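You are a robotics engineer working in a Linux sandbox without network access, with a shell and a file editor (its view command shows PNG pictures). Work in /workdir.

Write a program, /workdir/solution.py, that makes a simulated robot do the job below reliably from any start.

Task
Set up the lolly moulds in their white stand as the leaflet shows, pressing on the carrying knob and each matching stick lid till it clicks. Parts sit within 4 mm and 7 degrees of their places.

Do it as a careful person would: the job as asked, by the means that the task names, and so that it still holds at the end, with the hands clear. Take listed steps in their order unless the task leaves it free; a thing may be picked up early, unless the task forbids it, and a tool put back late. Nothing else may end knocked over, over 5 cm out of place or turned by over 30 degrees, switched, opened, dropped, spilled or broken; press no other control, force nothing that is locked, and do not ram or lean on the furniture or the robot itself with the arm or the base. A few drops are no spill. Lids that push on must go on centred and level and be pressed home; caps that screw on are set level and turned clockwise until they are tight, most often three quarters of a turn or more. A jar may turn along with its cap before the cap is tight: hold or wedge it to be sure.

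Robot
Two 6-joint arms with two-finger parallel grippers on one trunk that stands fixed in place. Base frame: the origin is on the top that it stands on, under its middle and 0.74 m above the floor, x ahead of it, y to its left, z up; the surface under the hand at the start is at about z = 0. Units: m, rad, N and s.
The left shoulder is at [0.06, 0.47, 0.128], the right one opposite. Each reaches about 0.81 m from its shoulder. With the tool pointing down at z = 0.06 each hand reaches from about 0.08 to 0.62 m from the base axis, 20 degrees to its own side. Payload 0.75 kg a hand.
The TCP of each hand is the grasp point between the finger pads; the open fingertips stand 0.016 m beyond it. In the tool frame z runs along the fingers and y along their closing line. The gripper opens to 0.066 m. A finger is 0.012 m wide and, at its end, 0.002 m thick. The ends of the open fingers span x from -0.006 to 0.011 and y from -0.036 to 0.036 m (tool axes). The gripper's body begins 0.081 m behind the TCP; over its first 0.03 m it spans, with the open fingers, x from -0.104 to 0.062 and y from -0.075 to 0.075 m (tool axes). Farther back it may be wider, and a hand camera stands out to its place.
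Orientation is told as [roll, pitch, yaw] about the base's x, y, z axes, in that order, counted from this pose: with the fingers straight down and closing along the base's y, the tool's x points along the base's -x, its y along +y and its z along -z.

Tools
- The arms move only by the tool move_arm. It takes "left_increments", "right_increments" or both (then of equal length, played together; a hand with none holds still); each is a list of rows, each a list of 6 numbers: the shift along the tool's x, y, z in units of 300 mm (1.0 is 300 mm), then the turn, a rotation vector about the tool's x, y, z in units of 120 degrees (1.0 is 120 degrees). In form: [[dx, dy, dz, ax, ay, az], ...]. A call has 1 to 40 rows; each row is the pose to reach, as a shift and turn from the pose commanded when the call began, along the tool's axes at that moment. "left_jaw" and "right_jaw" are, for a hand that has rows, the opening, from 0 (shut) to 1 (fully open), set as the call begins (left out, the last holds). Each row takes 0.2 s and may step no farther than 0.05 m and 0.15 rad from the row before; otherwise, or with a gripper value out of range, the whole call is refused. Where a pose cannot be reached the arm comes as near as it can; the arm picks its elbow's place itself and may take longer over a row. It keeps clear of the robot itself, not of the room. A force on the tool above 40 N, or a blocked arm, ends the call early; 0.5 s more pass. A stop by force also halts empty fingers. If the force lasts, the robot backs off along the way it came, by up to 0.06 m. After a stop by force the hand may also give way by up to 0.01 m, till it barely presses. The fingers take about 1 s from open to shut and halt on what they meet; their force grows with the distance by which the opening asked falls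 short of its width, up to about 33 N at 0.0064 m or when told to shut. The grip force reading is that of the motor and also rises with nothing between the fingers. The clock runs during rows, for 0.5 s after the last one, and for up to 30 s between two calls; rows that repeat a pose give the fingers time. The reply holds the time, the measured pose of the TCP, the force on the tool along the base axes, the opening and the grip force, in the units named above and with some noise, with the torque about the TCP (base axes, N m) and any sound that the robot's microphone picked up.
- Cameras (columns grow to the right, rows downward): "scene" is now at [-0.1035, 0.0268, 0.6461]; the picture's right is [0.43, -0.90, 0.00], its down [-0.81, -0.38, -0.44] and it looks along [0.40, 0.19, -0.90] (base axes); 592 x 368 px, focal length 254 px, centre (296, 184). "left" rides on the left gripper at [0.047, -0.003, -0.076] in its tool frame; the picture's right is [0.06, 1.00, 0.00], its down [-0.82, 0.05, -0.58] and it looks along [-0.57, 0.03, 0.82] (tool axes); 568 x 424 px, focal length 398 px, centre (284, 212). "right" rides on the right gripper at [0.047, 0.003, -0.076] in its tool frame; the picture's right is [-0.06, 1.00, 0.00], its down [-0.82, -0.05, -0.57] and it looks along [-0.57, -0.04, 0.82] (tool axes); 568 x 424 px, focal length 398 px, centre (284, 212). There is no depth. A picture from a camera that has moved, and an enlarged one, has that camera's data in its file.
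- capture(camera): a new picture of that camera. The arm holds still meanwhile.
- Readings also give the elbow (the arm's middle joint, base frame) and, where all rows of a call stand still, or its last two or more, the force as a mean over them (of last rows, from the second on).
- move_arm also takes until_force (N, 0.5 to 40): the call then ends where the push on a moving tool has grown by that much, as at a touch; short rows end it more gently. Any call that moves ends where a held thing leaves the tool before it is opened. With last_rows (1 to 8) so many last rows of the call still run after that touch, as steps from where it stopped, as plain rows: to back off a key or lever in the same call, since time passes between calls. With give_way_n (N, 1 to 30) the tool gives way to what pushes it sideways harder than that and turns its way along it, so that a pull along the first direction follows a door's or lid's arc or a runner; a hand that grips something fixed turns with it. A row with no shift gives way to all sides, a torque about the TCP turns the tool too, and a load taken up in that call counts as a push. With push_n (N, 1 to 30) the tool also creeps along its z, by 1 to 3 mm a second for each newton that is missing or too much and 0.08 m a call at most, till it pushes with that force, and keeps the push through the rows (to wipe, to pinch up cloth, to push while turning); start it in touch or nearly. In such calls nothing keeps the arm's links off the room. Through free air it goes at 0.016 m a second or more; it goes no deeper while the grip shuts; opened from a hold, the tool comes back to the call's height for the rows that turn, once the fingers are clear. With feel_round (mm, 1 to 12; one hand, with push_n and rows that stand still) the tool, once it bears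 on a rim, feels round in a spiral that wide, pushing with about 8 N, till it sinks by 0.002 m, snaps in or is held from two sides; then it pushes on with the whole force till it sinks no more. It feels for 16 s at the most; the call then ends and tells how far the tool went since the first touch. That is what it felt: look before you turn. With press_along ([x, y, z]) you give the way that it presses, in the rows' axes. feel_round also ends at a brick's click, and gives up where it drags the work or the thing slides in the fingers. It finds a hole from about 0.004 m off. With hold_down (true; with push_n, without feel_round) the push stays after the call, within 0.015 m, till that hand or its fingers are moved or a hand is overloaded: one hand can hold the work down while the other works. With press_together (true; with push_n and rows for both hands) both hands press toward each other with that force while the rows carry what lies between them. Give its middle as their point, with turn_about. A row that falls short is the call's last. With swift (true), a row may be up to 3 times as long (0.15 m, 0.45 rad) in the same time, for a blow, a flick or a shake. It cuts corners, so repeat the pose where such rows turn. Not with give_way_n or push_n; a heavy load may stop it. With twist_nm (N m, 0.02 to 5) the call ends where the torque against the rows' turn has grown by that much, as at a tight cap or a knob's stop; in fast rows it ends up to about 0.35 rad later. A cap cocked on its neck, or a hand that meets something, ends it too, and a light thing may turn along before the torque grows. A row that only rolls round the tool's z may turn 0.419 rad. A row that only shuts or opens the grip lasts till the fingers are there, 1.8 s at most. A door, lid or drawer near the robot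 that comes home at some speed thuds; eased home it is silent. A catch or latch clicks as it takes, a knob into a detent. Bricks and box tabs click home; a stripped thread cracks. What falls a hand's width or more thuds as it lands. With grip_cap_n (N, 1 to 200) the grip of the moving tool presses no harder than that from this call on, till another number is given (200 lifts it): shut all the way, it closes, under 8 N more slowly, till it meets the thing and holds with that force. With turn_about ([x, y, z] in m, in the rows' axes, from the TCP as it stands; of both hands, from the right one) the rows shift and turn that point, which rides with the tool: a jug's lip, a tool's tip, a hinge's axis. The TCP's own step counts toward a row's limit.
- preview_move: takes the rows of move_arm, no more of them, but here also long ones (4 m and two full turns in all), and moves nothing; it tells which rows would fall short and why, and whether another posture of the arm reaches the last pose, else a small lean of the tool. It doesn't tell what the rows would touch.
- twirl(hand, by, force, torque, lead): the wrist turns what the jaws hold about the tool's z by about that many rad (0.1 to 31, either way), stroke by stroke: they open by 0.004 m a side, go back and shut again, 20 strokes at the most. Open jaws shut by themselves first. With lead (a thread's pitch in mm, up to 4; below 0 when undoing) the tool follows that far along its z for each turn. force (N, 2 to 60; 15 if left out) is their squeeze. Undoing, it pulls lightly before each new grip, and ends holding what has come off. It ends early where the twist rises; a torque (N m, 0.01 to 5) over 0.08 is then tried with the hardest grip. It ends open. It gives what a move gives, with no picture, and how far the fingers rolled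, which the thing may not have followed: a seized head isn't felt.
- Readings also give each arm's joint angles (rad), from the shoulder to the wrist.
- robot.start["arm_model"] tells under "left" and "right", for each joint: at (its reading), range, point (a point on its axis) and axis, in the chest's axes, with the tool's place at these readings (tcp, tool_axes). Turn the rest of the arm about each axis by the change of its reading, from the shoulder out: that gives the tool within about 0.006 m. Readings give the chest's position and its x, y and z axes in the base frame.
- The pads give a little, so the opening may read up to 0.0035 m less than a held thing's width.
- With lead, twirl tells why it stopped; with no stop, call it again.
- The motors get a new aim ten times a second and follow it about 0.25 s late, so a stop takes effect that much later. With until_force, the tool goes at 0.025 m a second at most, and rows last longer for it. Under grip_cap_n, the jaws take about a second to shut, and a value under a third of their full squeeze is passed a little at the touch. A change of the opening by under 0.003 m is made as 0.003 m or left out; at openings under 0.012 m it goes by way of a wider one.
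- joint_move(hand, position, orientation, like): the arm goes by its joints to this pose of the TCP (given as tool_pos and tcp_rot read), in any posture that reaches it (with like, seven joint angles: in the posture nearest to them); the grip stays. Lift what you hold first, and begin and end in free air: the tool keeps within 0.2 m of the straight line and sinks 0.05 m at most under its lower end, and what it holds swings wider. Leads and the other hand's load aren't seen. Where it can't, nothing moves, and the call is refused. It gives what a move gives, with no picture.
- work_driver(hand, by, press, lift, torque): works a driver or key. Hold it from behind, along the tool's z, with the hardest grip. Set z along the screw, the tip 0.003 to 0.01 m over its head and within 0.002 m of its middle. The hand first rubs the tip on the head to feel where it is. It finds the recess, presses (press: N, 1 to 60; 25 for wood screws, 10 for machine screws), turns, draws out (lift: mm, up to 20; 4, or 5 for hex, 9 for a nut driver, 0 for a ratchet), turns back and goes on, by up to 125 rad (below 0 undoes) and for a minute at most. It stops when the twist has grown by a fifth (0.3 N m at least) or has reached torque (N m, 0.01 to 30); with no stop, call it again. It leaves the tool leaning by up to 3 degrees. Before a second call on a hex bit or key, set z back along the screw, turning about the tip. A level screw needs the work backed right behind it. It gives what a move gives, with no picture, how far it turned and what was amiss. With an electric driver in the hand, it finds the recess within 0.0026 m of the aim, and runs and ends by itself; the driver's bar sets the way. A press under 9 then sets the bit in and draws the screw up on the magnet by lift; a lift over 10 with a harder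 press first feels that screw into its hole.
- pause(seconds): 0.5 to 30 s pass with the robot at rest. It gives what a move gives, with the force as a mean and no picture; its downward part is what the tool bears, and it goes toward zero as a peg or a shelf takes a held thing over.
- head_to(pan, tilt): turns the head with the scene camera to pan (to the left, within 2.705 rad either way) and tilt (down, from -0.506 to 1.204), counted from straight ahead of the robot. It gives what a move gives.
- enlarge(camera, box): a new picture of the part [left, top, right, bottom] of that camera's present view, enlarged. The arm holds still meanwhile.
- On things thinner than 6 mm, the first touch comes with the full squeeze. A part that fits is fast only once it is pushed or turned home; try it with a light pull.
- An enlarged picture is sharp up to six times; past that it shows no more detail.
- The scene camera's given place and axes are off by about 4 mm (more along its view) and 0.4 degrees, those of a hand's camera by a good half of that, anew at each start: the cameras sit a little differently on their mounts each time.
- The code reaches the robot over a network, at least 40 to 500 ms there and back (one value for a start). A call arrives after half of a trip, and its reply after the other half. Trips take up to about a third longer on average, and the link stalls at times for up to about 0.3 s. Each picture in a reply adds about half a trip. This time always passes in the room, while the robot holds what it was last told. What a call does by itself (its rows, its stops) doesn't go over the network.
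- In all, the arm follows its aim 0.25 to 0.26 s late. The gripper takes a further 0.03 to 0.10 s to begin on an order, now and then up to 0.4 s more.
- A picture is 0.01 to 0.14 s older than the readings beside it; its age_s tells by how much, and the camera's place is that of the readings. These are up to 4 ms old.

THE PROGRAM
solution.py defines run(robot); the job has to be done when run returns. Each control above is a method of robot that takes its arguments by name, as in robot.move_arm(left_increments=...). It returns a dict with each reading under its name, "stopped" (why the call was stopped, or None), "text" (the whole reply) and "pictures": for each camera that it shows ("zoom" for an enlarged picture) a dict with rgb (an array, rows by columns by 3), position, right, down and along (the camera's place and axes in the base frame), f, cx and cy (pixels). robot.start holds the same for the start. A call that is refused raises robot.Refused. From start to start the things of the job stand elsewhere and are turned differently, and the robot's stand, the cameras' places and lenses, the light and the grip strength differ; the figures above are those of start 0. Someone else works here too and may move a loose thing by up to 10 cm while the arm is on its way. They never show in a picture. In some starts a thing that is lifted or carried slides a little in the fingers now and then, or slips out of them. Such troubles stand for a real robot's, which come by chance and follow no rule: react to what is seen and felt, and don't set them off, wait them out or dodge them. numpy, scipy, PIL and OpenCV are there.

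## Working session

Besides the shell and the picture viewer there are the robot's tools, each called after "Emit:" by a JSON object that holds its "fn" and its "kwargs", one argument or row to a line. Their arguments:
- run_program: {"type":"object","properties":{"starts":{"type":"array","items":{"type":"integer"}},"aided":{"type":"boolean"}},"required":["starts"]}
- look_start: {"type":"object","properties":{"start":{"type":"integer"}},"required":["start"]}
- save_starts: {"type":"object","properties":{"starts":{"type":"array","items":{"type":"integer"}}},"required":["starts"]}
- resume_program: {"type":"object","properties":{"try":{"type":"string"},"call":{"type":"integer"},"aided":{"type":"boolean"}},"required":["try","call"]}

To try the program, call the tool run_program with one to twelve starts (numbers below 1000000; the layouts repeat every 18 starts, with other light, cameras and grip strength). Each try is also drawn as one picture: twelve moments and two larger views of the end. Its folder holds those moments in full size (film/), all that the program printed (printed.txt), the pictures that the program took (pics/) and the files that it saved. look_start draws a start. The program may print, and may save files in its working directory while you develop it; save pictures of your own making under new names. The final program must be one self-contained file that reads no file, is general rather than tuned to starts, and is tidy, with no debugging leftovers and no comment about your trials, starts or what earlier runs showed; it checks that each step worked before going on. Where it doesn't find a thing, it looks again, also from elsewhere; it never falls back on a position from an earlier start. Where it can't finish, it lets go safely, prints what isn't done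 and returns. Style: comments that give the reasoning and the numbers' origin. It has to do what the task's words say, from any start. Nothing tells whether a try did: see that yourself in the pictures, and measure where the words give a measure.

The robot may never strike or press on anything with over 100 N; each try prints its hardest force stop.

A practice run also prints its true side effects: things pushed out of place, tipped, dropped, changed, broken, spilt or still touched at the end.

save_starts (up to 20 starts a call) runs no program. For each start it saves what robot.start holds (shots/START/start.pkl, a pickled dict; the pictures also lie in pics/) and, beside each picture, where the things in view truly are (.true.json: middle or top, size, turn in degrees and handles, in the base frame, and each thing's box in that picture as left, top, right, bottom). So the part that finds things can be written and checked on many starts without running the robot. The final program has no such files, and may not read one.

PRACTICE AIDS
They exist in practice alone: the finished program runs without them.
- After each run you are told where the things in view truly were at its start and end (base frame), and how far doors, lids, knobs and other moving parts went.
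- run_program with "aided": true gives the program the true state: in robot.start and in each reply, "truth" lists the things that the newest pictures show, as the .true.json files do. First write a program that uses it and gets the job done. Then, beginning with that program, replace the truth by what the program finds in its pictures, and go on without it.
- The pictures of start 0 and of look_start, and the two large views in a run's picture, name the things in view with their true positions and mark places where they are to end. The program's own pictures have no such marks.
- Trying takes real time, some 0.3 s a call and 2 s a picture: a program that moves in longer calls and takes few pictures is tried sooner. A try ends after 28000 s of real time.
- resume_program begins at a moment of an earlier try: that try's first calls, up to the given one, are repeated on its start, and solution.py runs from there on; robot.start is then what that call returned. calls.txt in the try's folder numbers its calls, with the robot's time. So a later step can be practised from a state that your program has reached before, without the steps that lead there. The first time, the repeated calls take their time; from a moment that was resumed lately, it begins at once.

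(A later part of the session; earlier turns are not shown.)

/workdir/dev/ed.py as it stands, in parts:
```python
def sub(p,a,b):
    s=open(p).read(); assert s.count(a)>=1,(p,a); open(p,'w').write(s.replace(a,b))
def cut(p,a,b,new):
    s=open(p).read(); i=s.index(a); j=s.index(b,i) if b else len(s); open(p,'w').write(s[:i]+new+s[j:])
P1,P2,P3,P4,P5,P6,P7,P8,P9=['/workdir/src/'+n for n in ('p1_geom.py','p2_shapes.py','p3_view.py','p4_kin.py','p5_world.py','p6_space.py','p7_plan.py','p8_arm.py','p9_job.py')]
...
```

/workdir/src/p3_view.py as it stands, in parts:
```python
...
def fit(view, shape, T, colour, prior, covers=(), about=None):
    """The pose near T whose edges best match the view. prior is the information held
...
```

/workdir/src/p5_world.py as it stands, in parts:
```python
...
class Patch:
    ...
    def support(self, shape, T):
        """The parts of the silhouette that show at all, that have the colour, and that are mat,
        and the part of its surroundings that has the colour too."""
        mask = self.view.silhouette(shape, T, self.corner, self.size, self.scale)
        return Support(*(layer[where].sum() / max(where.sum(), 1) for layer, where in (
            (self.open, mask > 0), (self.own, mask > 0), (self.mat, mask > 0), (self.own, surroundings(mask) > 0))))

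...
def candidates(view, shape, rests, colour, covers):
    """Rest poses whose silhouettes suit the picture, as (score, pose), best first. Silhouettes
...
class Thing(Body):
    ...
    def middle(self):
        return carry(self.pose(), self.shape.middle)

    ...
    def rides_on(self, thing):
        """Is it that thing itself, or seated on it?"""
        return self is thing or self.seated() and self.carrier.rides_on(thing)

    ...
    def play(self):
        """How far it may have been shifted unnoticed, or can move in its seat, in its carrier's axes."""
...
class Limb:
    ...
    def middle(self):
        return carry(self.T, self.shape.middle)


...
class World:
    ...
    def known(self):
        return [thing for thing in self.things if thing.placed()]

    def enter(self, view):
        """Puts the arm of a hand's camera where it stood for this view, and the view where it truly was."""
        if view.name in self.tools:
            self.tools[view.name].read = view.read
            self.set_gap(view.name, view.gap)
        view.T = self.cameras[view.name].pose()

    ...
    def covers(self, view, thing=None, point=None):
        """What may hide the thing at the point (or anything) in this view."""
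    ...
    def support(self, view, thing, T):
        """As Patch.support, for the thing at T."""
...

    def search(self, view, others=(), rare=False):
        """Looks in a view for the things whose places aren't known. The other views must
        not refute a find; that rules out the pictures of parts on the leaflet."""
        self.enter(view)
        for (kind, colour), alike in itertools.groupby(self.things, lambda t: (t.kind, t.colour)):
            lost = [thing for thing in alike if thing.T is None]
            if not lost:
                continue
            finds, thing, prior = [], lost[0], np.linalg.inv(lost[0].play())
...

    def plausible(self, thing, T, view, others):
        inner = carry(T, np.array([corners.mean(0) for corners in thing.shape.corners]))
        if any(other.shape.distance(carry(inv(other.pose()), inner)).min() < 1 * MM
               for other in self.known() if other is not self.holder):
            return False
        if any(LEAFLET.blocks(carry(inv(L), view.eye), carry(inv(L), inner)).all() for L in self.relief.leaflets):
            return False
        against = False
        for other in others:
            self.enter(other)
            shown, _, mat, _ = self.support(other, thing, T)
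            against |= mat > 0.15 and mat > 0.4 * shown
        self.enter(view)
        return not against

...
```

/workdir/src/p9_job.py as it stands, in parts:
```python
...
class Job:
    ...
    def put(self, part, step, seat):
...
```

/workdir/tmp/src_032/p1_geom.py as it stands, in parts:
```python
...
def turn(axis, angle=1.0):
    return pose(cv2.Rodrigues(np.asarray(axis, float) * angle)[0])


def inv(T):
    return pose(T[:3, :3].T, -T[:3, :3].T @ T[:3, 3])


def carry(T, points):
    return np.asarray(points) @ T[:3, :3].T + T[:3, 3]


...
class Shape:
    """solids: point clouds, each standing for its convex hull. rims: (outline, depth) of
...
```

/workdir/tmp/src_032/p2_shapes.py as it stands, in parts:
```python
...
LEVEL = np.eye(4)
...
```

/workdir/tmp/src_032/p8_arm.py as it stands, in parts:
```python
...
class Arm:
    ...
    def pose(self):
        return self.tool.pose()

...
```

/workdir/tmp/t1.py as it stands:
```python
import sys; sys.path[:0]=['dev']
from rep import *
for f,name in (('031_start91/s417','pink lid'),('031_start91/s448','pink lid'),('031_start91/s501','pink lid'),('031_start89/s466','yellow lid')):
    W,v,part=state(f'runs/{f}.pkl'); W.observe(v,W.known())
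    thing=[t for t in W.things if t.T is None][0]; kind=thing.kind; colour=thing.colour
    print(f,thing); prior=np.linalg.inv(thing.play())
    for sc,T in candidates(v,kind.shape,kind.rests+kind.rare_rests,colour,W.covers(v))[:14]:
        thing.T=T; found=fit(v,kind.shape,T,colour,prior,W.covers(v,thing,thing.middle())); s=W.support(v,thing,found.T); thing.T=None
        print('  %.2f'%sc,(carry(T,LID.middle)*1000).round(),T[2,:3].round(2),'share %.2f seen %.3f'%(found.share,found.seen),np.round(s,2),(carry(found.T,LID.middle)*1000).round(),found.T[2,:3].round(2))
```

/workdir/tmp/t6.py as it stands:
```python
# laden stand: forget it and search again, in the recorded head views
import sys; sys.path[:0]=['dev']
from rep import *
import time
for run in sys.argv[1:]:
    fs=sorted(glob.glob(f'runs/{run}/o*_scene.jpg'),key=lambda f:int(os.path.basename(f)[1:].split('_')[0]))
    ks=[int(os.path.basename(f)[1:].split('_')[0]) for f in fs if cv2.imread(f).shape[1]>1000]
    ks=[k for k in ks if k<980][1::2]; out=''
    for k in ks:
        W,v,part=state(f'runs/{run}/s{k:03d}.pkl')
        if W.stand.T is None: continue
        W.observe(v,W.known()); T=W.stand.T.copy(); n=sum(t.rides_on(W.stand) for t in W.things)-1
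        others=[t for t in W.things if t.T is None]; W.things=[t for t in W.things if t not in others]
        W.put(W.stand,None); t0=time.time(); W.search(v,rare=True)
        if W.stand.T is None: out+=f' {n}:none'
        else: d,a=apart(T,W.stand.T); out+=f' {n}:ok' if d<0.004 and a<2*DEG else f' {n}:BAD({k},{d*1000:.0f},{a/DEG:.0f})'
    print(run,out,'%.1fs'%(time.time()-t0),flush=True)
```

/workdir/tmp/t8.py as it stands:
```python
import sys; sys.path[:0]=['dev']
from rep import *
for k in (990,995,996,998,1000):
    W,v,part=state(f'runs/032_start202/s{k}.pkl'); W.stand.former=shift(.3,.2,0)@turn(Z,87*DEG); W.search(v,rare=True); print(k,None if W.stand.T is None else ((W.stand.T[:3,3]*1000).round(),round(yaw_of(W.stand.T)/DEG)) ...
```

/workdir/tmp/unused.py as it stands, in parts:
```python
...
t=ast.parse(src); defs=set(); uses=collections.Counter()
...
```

```bash
cd /workdir; cat > tmp/e3.py <<'E'
import sys; sys.path[:0]=['dev']
from ed import *
cut(P5,'    def search(self, view','    def plausible(','''    def guesses(self, view, thing, rests):
        """Poses of a lost thing that suit the view. The parts in the stand hide most of it, so
        its silhouette is taken together with theirs."""
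        shape, colour = thing.shape, thing.colour
        if thing is self.stand and thing.former is not None:  # its ends are alike; it keeps the nearer heading
            rests = [T if T[:3, 0] @ thing.former[:3, 0] > 0 else turn(Z, np.pi) @ T for T in rests]
        if self.laden(thing):
            thing.T, colour = LEVEL, "any part"
            shape = Shape([carry(other.pose(), corners) for other in self.things if other.rides_on(thing)
                           for corners in other.shape.corners], spacing=1.0)
            thing.T = None
        return [T for _, T in candidates(view, shape, rests, colour, self.covers(view))[:10]]

    def search(self, view, others=(), rare=False):
        """Looks in a view for the things whose places aren't known. The other views must
        not refute a find; that rules out the pictures of parts on the leaflet."""
        self.enter(view)
        for (kind, colour), alike in itertools.groupby(self.things, lambda t: (t.kind, t.colour)):
            lost = [thing for thing in alike if thing.T is None]
            if not lost:
                continue
            finds, thing, prior = [], lost[0], np.linalg.inv(lost[0].play())
            least_share, least_shown = (0.75, 0.2) if self.laden(thing) else (0.55, 0.4)
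            for T in self.guesses(view, thing, kind.rests + (kind.rare_rests if rare else [])):
                thing.T = T  # for the moment, so that what it carries counts as cover
                found = fit(view, kind.shape, T, colour, prior, self.covers(view, thing, thing.middle()))
                shown, own, mat, around = self.support(view, thing, found.T)
                thing.T = None
                if (found.share > least_share and shown > least_shown and own > 0.6 * shown and mat < 0.12 * shown
                        and around < (0.18 if kind is knob_kind else 0.4)):
                    # A rare rest has to explain clearly more than a usual one.
                    usual = any(np.allclose(T[2, :3], rest[2, :3]) for rest in kind.rests)
                    finds.append((found.share * found.seen * (1 if usual else 0.75), found.T))
            for _, T in sorted(finds, key=lambda find: -find[0]):
                if lost and self.plausible(lost[0], T, view, others):
                    self.put(lost.pop(0), T)

''')
sub(P5,'''    def enter(self, view):
        """Puts the arm''','''    def laden(self, thing):
        return any(other.carrier is thing for other in self.things)

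    def enter(self, view):
        """Puts the arm''')
E
python3 tmp/e3.py; awk 'length>120' src/p*.py; python3 tmp/unused.py; export OMP_NUM_THREADS=1; python3 tmp/t8.py; python3 tmp/t1.py | head -3; python3 tmp/t6.py 032_start203; cat src/p8_arm.py | sed -n 1,214p
```

```text
['_', '__str__', 'numpy', 'run']
990 (array([343., 201.,   0.]), 87)
995 (array([344., 201.,   0.]), 87)
996 (array([344., 201.,   0.]), 87)
998 (array([344., 200.,  -0.]), 87)
1000 (array([344., 199.,   0.]), 87)
031_start91/s417 pink lid
  0.96 [332. 171.  29.] [ 0.    0.92 -0.39] share 0.80 seen 0.291 [1.   0.96 0.01 0.  ] [333. 172.  29.] [-0.19  0.9  -0.4 ]
  0.85 [340. 174.  17.] [-0.98  0.   -0.21] share 0.76 seen 0.276 [1.   0.96 0.   0.  ] [341. 174.  16.] [-0.98 -0.02 -0.22]
032_start203  0:ok 2:ok 4:ok 6:ok 8:ok 10:ok 12:ok 4.9s


# --------------------------------------------------------------------------------------
# Moving a soft arm. Goals are true joint angles; commands allow for offsets, sag and friction
# --------------------------------------------------------------------------------------

ROW_SHIFT, ROW_TURN, MOST_ROWS = 0.3, 120 * DEG, 40  # the units and the limit of move_arm
FAST, SLOW = 0.04, 0.008                             # m a row; a row takes 0.2 s

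# A joint rests SAG per metre of the hand's leverage below its command, and trails a moving
# command by DRAG, plus DRAG_LOADED per metre of leverage (rad). These and the joints'
# STIFFNESS (N m a rad) are fitted to the arms' readings.
SAG = np.array([0, 38, 33, 88, 71, 0]) * 1e-3
DRAG = np.array([4.7, 0, 7.6, 1.6, 1.5, 3.9]) * 1e-3
DRAG_LOADED = np.array([0, 24, 0, 0, 0, 0]) * 1e-3
STIFFNESS = np.array([68, 195, 170, 39, 39, 20])


def leverage(side, q):
    tool, points, axes = chain(side, q)
    return -np.cross(axes, carry(tool, (0, 0, -0.11)) - points)[:, 2]


def trail(side, q, heading):
    """Reading less command, for joints that last moved in the directions 'heading'."""
    arm = leverage(side, q)
    return SAG * arm - heading * (DRAG + DRAG_LOADED * np.abs(arm))


def row(aim, T):
    step = inv(aim) @ T
    return [float(value) for value in np.r_[step[:3, 3] / ROW_SHIFT, rotvec(step) / ROW_TURN]]


class Setback(Exception):
    """A step didn't work as meant; the job looks again and tries anew."""


class Arm:
    """aim: the pose last commanded, which rows count from. heading: the way each joint last
    moved. escape: where to draw back to if the present step goes wrong."""

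    def __init__(self, robot, world, side, arms):
        self.robot, self.world, self.side, self.arms = robot, world, side, arms
        self.tool, self.heading = world.tools[side], np.zeros(6)
        self.grip, self.escape, self.clicked = None, None, False
        self.note(robot.start)
        self.aim = chain(side, self.command_for(self.q))[0]

    def note(self, reply):
        self.tool.read = solve_arm(self.side, read_pose(reply, self.side))
        self.force, self.gap = np.array(reply[self.side + "_force"]), reply[self.side + "_finger_gap"]
        self.world.set_gap(self.side, self.gap)

    @property
    def q(self):
        return self.tool.read + self.tool.offset

    def pose(self):
        return self.tool.pose()

    def part(self):
        return next((thing for thing in self.world.known() if thing.carrier is self.tool), None)

    def grips(self):
        """Is the part between the pads? They give a little, and it may sit askew."""
        return -5 * MM < self.gap - self.grip.width < 5 * MM

    def send(self, poses, jaw=None, **options):
        """One call of move_arm, through commanded poses."""
        options[self.side + "_increments"] = [row(self.aim, T) for T in poses]
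        if jaw is not None:
            options[self.side + "_jaw"] = float(np.clip(jaw / FULL_GAP, 0, 1))
        try:
            reply = self.robot.move_arm(**options)
        except self.robot.Refused as refusal:
            raise Setback(f"a move of the {self.side} arm was refused: {refusal}") from refusal
        for arm in self.arms.values():
            arm.note(reply)
        self.clicked |= any(word in str(reply.get("heard")) for word in ("snap", "click"))
        self.aim = poses[-1]
        why = reply["stopped"] or next((key for key in reply if "out of reach" in key), None)
        if why:  # the robot's command then stays where the arm has got to
            self.aim, self.heading = read_pose(reply, self.side), np.zeros(6)
            raise Setback(f"a move of the {self.side} arm ended early ({why})")

    def steer(self, commands, pace, rests=1, **options):
        """Sends rows that lead through commanded joint angles, and rows to come to rest in."""
        commands = [solve_arm(self.side, self.aim)] + commands
        fine = [chain(self.side, a + (b - a) * k / count)[0] for a, b in zip(commands, commands[1:])
                for count in [int(np.abs(b - a).max() / 0.01) + 1] for k in range(1, count + 1)]
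        poses = [self.aim]
        for T, after in zip(fine, fine[1:]):
            distance, angle = apart(poses[-1], after)
            if distance > pace or angle > 3.3 * pace:
                poses.append(T)
        poses = poses[1:] + [fine[-1]] * (1 + rests)
        for first in range(0, len(poses), MOST_ROWS):
            self.send(poses[first:first + MOST_ROWS], **options)

    def nudge(self, step):
        """Changes the joints' commands by a step; those left at zero stay stuck where they are."""
        self.heading = np.where(step != 0, np.sign(step), self.heading)
        self.steer([solve_arm(self.side, self.aim) + step], SLOW / 2, rests=0)

    def command_for(self, q):
        read = q - self.tool.offset
        return read - trail(self.side, read, self.heading)

    def follow(self, goals, pace=FAST, free=True, **options):
        """Moves through true joint angles. free: nothing will be touched, so what the arm
        ends short of its goal can be put down to its joints."""
        begin, commands = self.q, []
        for here, goal in zip([begin] + goals, goals):
            # Friction is taken up before a leg, so that all joints set off together.
            self.heading = np.where(np.abs(goal - here) > 0.0015, np.sign(goal - here), self.heading)
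            commands += [self.command_for(here), self.command_for(goal)]
        self.steer(commands, pace, **options)
        if free:
            missed = np.where(np.abs(self.q - begin) > 0.002, 0.7, 0.5) * (self.q - goals[-1])
            self.aim = chain(self.side, commands[-1] + missed)[0]
        if np.abs(self.q - begin).max() > 0.3:
            self.world.drift(self.side)

    def travel(self, goal, gap=None):
        """Goes to true joint angles through free air."""
        if goal is None:
            raise Setback(f"the {self.side} arm can't reach")
        self.escape = None
        self.follow(route(self.world, self.side, self.q, goal, max(gap or 0, self.gap)), jaw=gap)
        if apart(self.pose(), chain(self.side, goal)[0])[0] > 0.03:
            raise Setback(f"the {self.side} arm hasn't arrived")

    def slide(self, *poses, pace=2 * SLOW, **options):
        """Moves the tool in straight lines through true poses."""
        goals, here = [], self.pose()
        for T in poses:
            move = between(here, T)
            count = int(max(np.linalg.norm(move[:3]) / 0.02, np.linalg.norm(move[3:]) / 0.08)) + 1
            goals += [solve_arm(self.side, nudged(here, move * k / count)) for k in range(1, count + 1)]
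            here = T
        if any(q is None for q in goals) or np.abs(np.diff([self.q] + goals, axis=0)).max() > 1.5:
            raise Setback(f"the {self.side} arm can't reach")
        self.follow(goals, pace, **options)

    def motions(self, point):
        """How each joint shifts and turns a point of the tool (tool axes)."""
        return lever(self.pose()[:3, :3] @ point) @ jacobian(self.side, self.q)

    def settle(self, T, point=(0, 0, 0), axis=None, within=1.0 * MM):
        """Brings a point (tool axes) onto the line along 'axis' through its place at pose T. The
        last of the error is left to the wrist. It sticks and slips by about 1 mm at the
        fingers, so each nudge is a fresh draw, and the demand eases as they go on."""
        axis = T[:3, 2] if axis is None else axis
        across = np.eye(3) - np.outer(axis, axis)
        for attempt in range(9):
            miss, twist = carry(T, point) - carry(self.pose(), point), between(self.pose(), T)[3:]
            # Both limits are twice what friction explains.
            if self.force[2] > 16 or attempt > 1 and np.linalg.norm(miss) > 8 * MM:
                raise Setback(f"something is in the way of the {self.side} hand")
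            if attempt < 4 and (np.linalg.norm(miss) > 3.5 * MM or np.linalg.norm(twist) > 1.5 * DEG):
                self.slide(T, pace=SLOW)
            elif np.linalg.norm(across @ miss) > within * (1 + attempt / 8):
                J = self.motions(point)[:, 3:]
                # A degree of tilt counts as much as half a millimetre.
                step = np.linalg.lstsq(np.vstack([across @ J[:3], 0.03 * J[3:]]),
                                       np.r_[across @ miss, 0.03 * twist], rcond=None)[0]
                self.nudge(np.r_[0, 0, 0, 0.8 * step.clip(-0.03, 0.03)])
            else:
                break

    def wrist_step(self, point, move):
        """The step of the wrist's joints that shifts a point of the tool sideways without turning it."""
        J = self.motions(point)[:, 3:]
        return np.r_[0, 0, 0, np.linalg.solve(J[[0, 1, 5]], np.r_[move[:2], 0]).clip(-0.04, 0.04)]

    def sink(self, point, rim, depth, push):
        """Lowers a point of the tool to a depth under a rim by the shoulder alone, so that no other
        joint slips. False if it lands on the rim: it then pushes with more than 'push' (N; friction
        alone reads up to 4), or falls behind its command by the 0.4 mm a newton that the arm gives."""
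        level, lag = rim - depth, push * 0.4 * MM
        rate, height, behind = self.motions(point)[2, 1], carry(self.pose(), point)[2], None
        slack = 2 * np.abs(trail(self.side, self.q, 1) - trail(self.side, self.q, 0))[1] * (self.heading[1] < 0)
        while height > level:
            if behind is not None and (behind > lag + max(0, height - rim) or self.force[2] > push):
                return False
            step = np.clip(0.7 * (height - level), lag / 2, 4 * MM)
            self.nudge((slack - step / rate) * np.eye(6)[1])
            before, height, slack = height, carry(self.pose(), point)[2], 0.0
            # What the first step falls short by may just be friction that wasn't taken up yet.
            short = step - (before - height)
            behind = min(short, 0) / 2 if behind is None or short < 0.4 * step else behind + short
        return True

    def jaws(self, gap, **options):
        self.send([self.aim] * 2, jaw=gap, **options)

    def press(self, T, point):
        """Pushes straight down at a point of the tool, harder and harder till it clicks, and
        keeps the tool turned as in T. A command that merely lay lower would bend the wrist, so
        each joint gets the lead that its share of the force needs. The robot stops at 40 N."""
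        self.heading[:], righting = 0, np.zeros(3)
        for force in range(10, 47, 4):
            if self.clicked or np.linalg.norm(self.force) > 33:
                break
            J, twist = self.motions(point), between(self.pose(), T)[3:]
            righting += 0.4 * twist
            self.steer([self.command_for(self.q) - J[2] * force / STIFFNESS
                        + np.linalg.solve(J, np.r_[0, 0, 0, righting + twist / 2])], SLOW, rests=2)

    def relax(self):
        """Takes all load off the tool, leaving it where it is."""
        self.heading[:] = 0
        self.steer([self.command_for(self.q)], SLOW)
```

```bash
cd /workdir; head -c 600 src/p1_geom.py; grep -n "def leaflet_steps" -A22 src/p7_plan.py; grep -n "^# " src/p[467]*.py | grep -v -- "-----" | cut -c1-170 | head -50
```

```text
import collections
import contextlib
import functools
import heapq
import itertools

import cv2
import numpy as np
from scipy.spatial import ConvexHull
from scipy.spatial.transform import Rotation

MM = 0.001
DEG = np.pi / 180
X, Y, Z = np.eye(3)


# --------------------------------------------------------------------------------------
# Poses: 4 x 4 matrices that take a thing's own axes into the base frame
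# --------------------------------------------------------------------------------------

def pose(rotation=np.eye(3), place=(0, 0, 0)):
    T = np.eye(4)
    T[:3, :3], T[:3, 3] = rotation384:def leaflet_steps(stand):
385-    """The knob, the moulds of each row, the lids of each row. Seen from above, the colours run
386-    teal, yellow, pink in one row and back in the other, so either row may count as the first:
387-    the one farther from the left arm does, and each row is filled from its far end."""
388-    def nearness(seat):
389-        return -np.linalg.norm(seat.pose()[:3, 3] - SHOULDER["left"])
390-
391-    rows = sorted((sorted((Seat(stand, mould_kind, colour, shift(50 * MM * column * row, 43 * MM * row, FLOOR_Z))
392-                           for column, colour in zip((-1, 0, 1), ("teal", "yellow", "pink"))), key=nearness)
393-                   for row in (1, -1)), key=lambda seats: sum(map(nearness, seats)))
394-    lids = [[Seat(stand, lid_kind, seat.colour, shift(0, 0, MOULD_H), seat) for seat in seats] for seats in rows]
395-    return [[Seat(stand, knob_kind, "white", shift(0, 0, DECK_Z))]] + rows + lids
396-
397-
398-def carrying(world, move):
399-    """The step that carries the stand by its knob, just off the mat, by the shift 'move', or None."""
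400-    knob, best = world.knob, None
401-    load = [thing for thing in world.known() if thing is world.stand or thing.seated()]
402-    points = np.vstack([carry(thing.pose(), thing.kind.skin) for thing in load])
403-    least = min(clearance(world, points, load) - 1 * MM, 6 * MM)
404-    count = 1 + int(np.linalg.norm(move) / 0.008)
405-    if any(clearance(world, points + move * k / count, load) < least for k in range(1, count + 1)):
406-        return None
src/p4_kin.py:4:# Arm kinematics. Lengths and ranges are those of robot.start["arm_model"]; the six angles
src/p4_kin.py:5:# are waist, shoulder, elbow, forearm roll, wrist pitch, tool roll, all right-handed.
src/p6_space.py:4:# Free space: the known things by their shapes, all else by a relief carved from pictures
src/p7_plan.py:4:# Planning: which hand takes a part where, whether it changes hands, and how it goes in
src/p7_plan.py:168:# How far above its seat a part hovers with its lower end 15 to 25 mm over the opening.
src/p7_plan.py:171:# height: how far above its seat a part meets the rim (stud, deck, mould). corner: of what goes
src/p7_plan.py:172:# in, in the part's axes. leans: across and along, enough to dip that corner by about 2 mm.
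src/p7_plan.py:173:# inset: how far from the sides it dips in, about twice the error of aim. dip: how deep. A
src/p7_plan.py:174:# mould's height is hard to see end-on, so it goes on to a light touch; a lid that touched
src/p7_plan.py:175:# would tip its mould.
src/p7_plan.py:344:# The leaflet, and carrying the stand to where the hands have room
```

```bash
cd /workdir; python3 - <<'E'
p='src/p1_geom.py'; s=open(p).read()
doc='''"""Sets up the lolly set as its leaflet shows: the carrying knob on the stand's stud, the six
moulds in their slots by colour, and on each mould the stick lid of its colour.

The soft arms are read some degrees off, so one filter estimates the joints' offsets, the
cameras' mounts and all parts together, by fitting the parts' edges in the pictures. Each step is
planned from what is seen just then: a pick, a change of hands if the grip doesn't suit, a feeling
way into the opening, and for knob and lids a push till the click is heard. A step that fails
raises a Setback; the hands then draw back, and the job looks again and plans anew.
"""

'''
open(p,'w').write(doc+s)
E
dev/build.sh final; rm -rf tmp/src_033; cp -r src tmp/src_033; wc -l solution.py; awk 'length>120' solution.py; grep -nE "open\(|pickle|imwrite|truth|print\(" solution.py; python3 -c "import solution"; rm -rf runs/02[0-8]_*/s*.pkl
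```

```text
2617 solution.py
2608:        print(f"Not finished, because {why}. Not in place: {left or 'no part'}.")
2615:        print("The knob, the six moulds and their lids are in place.")
```

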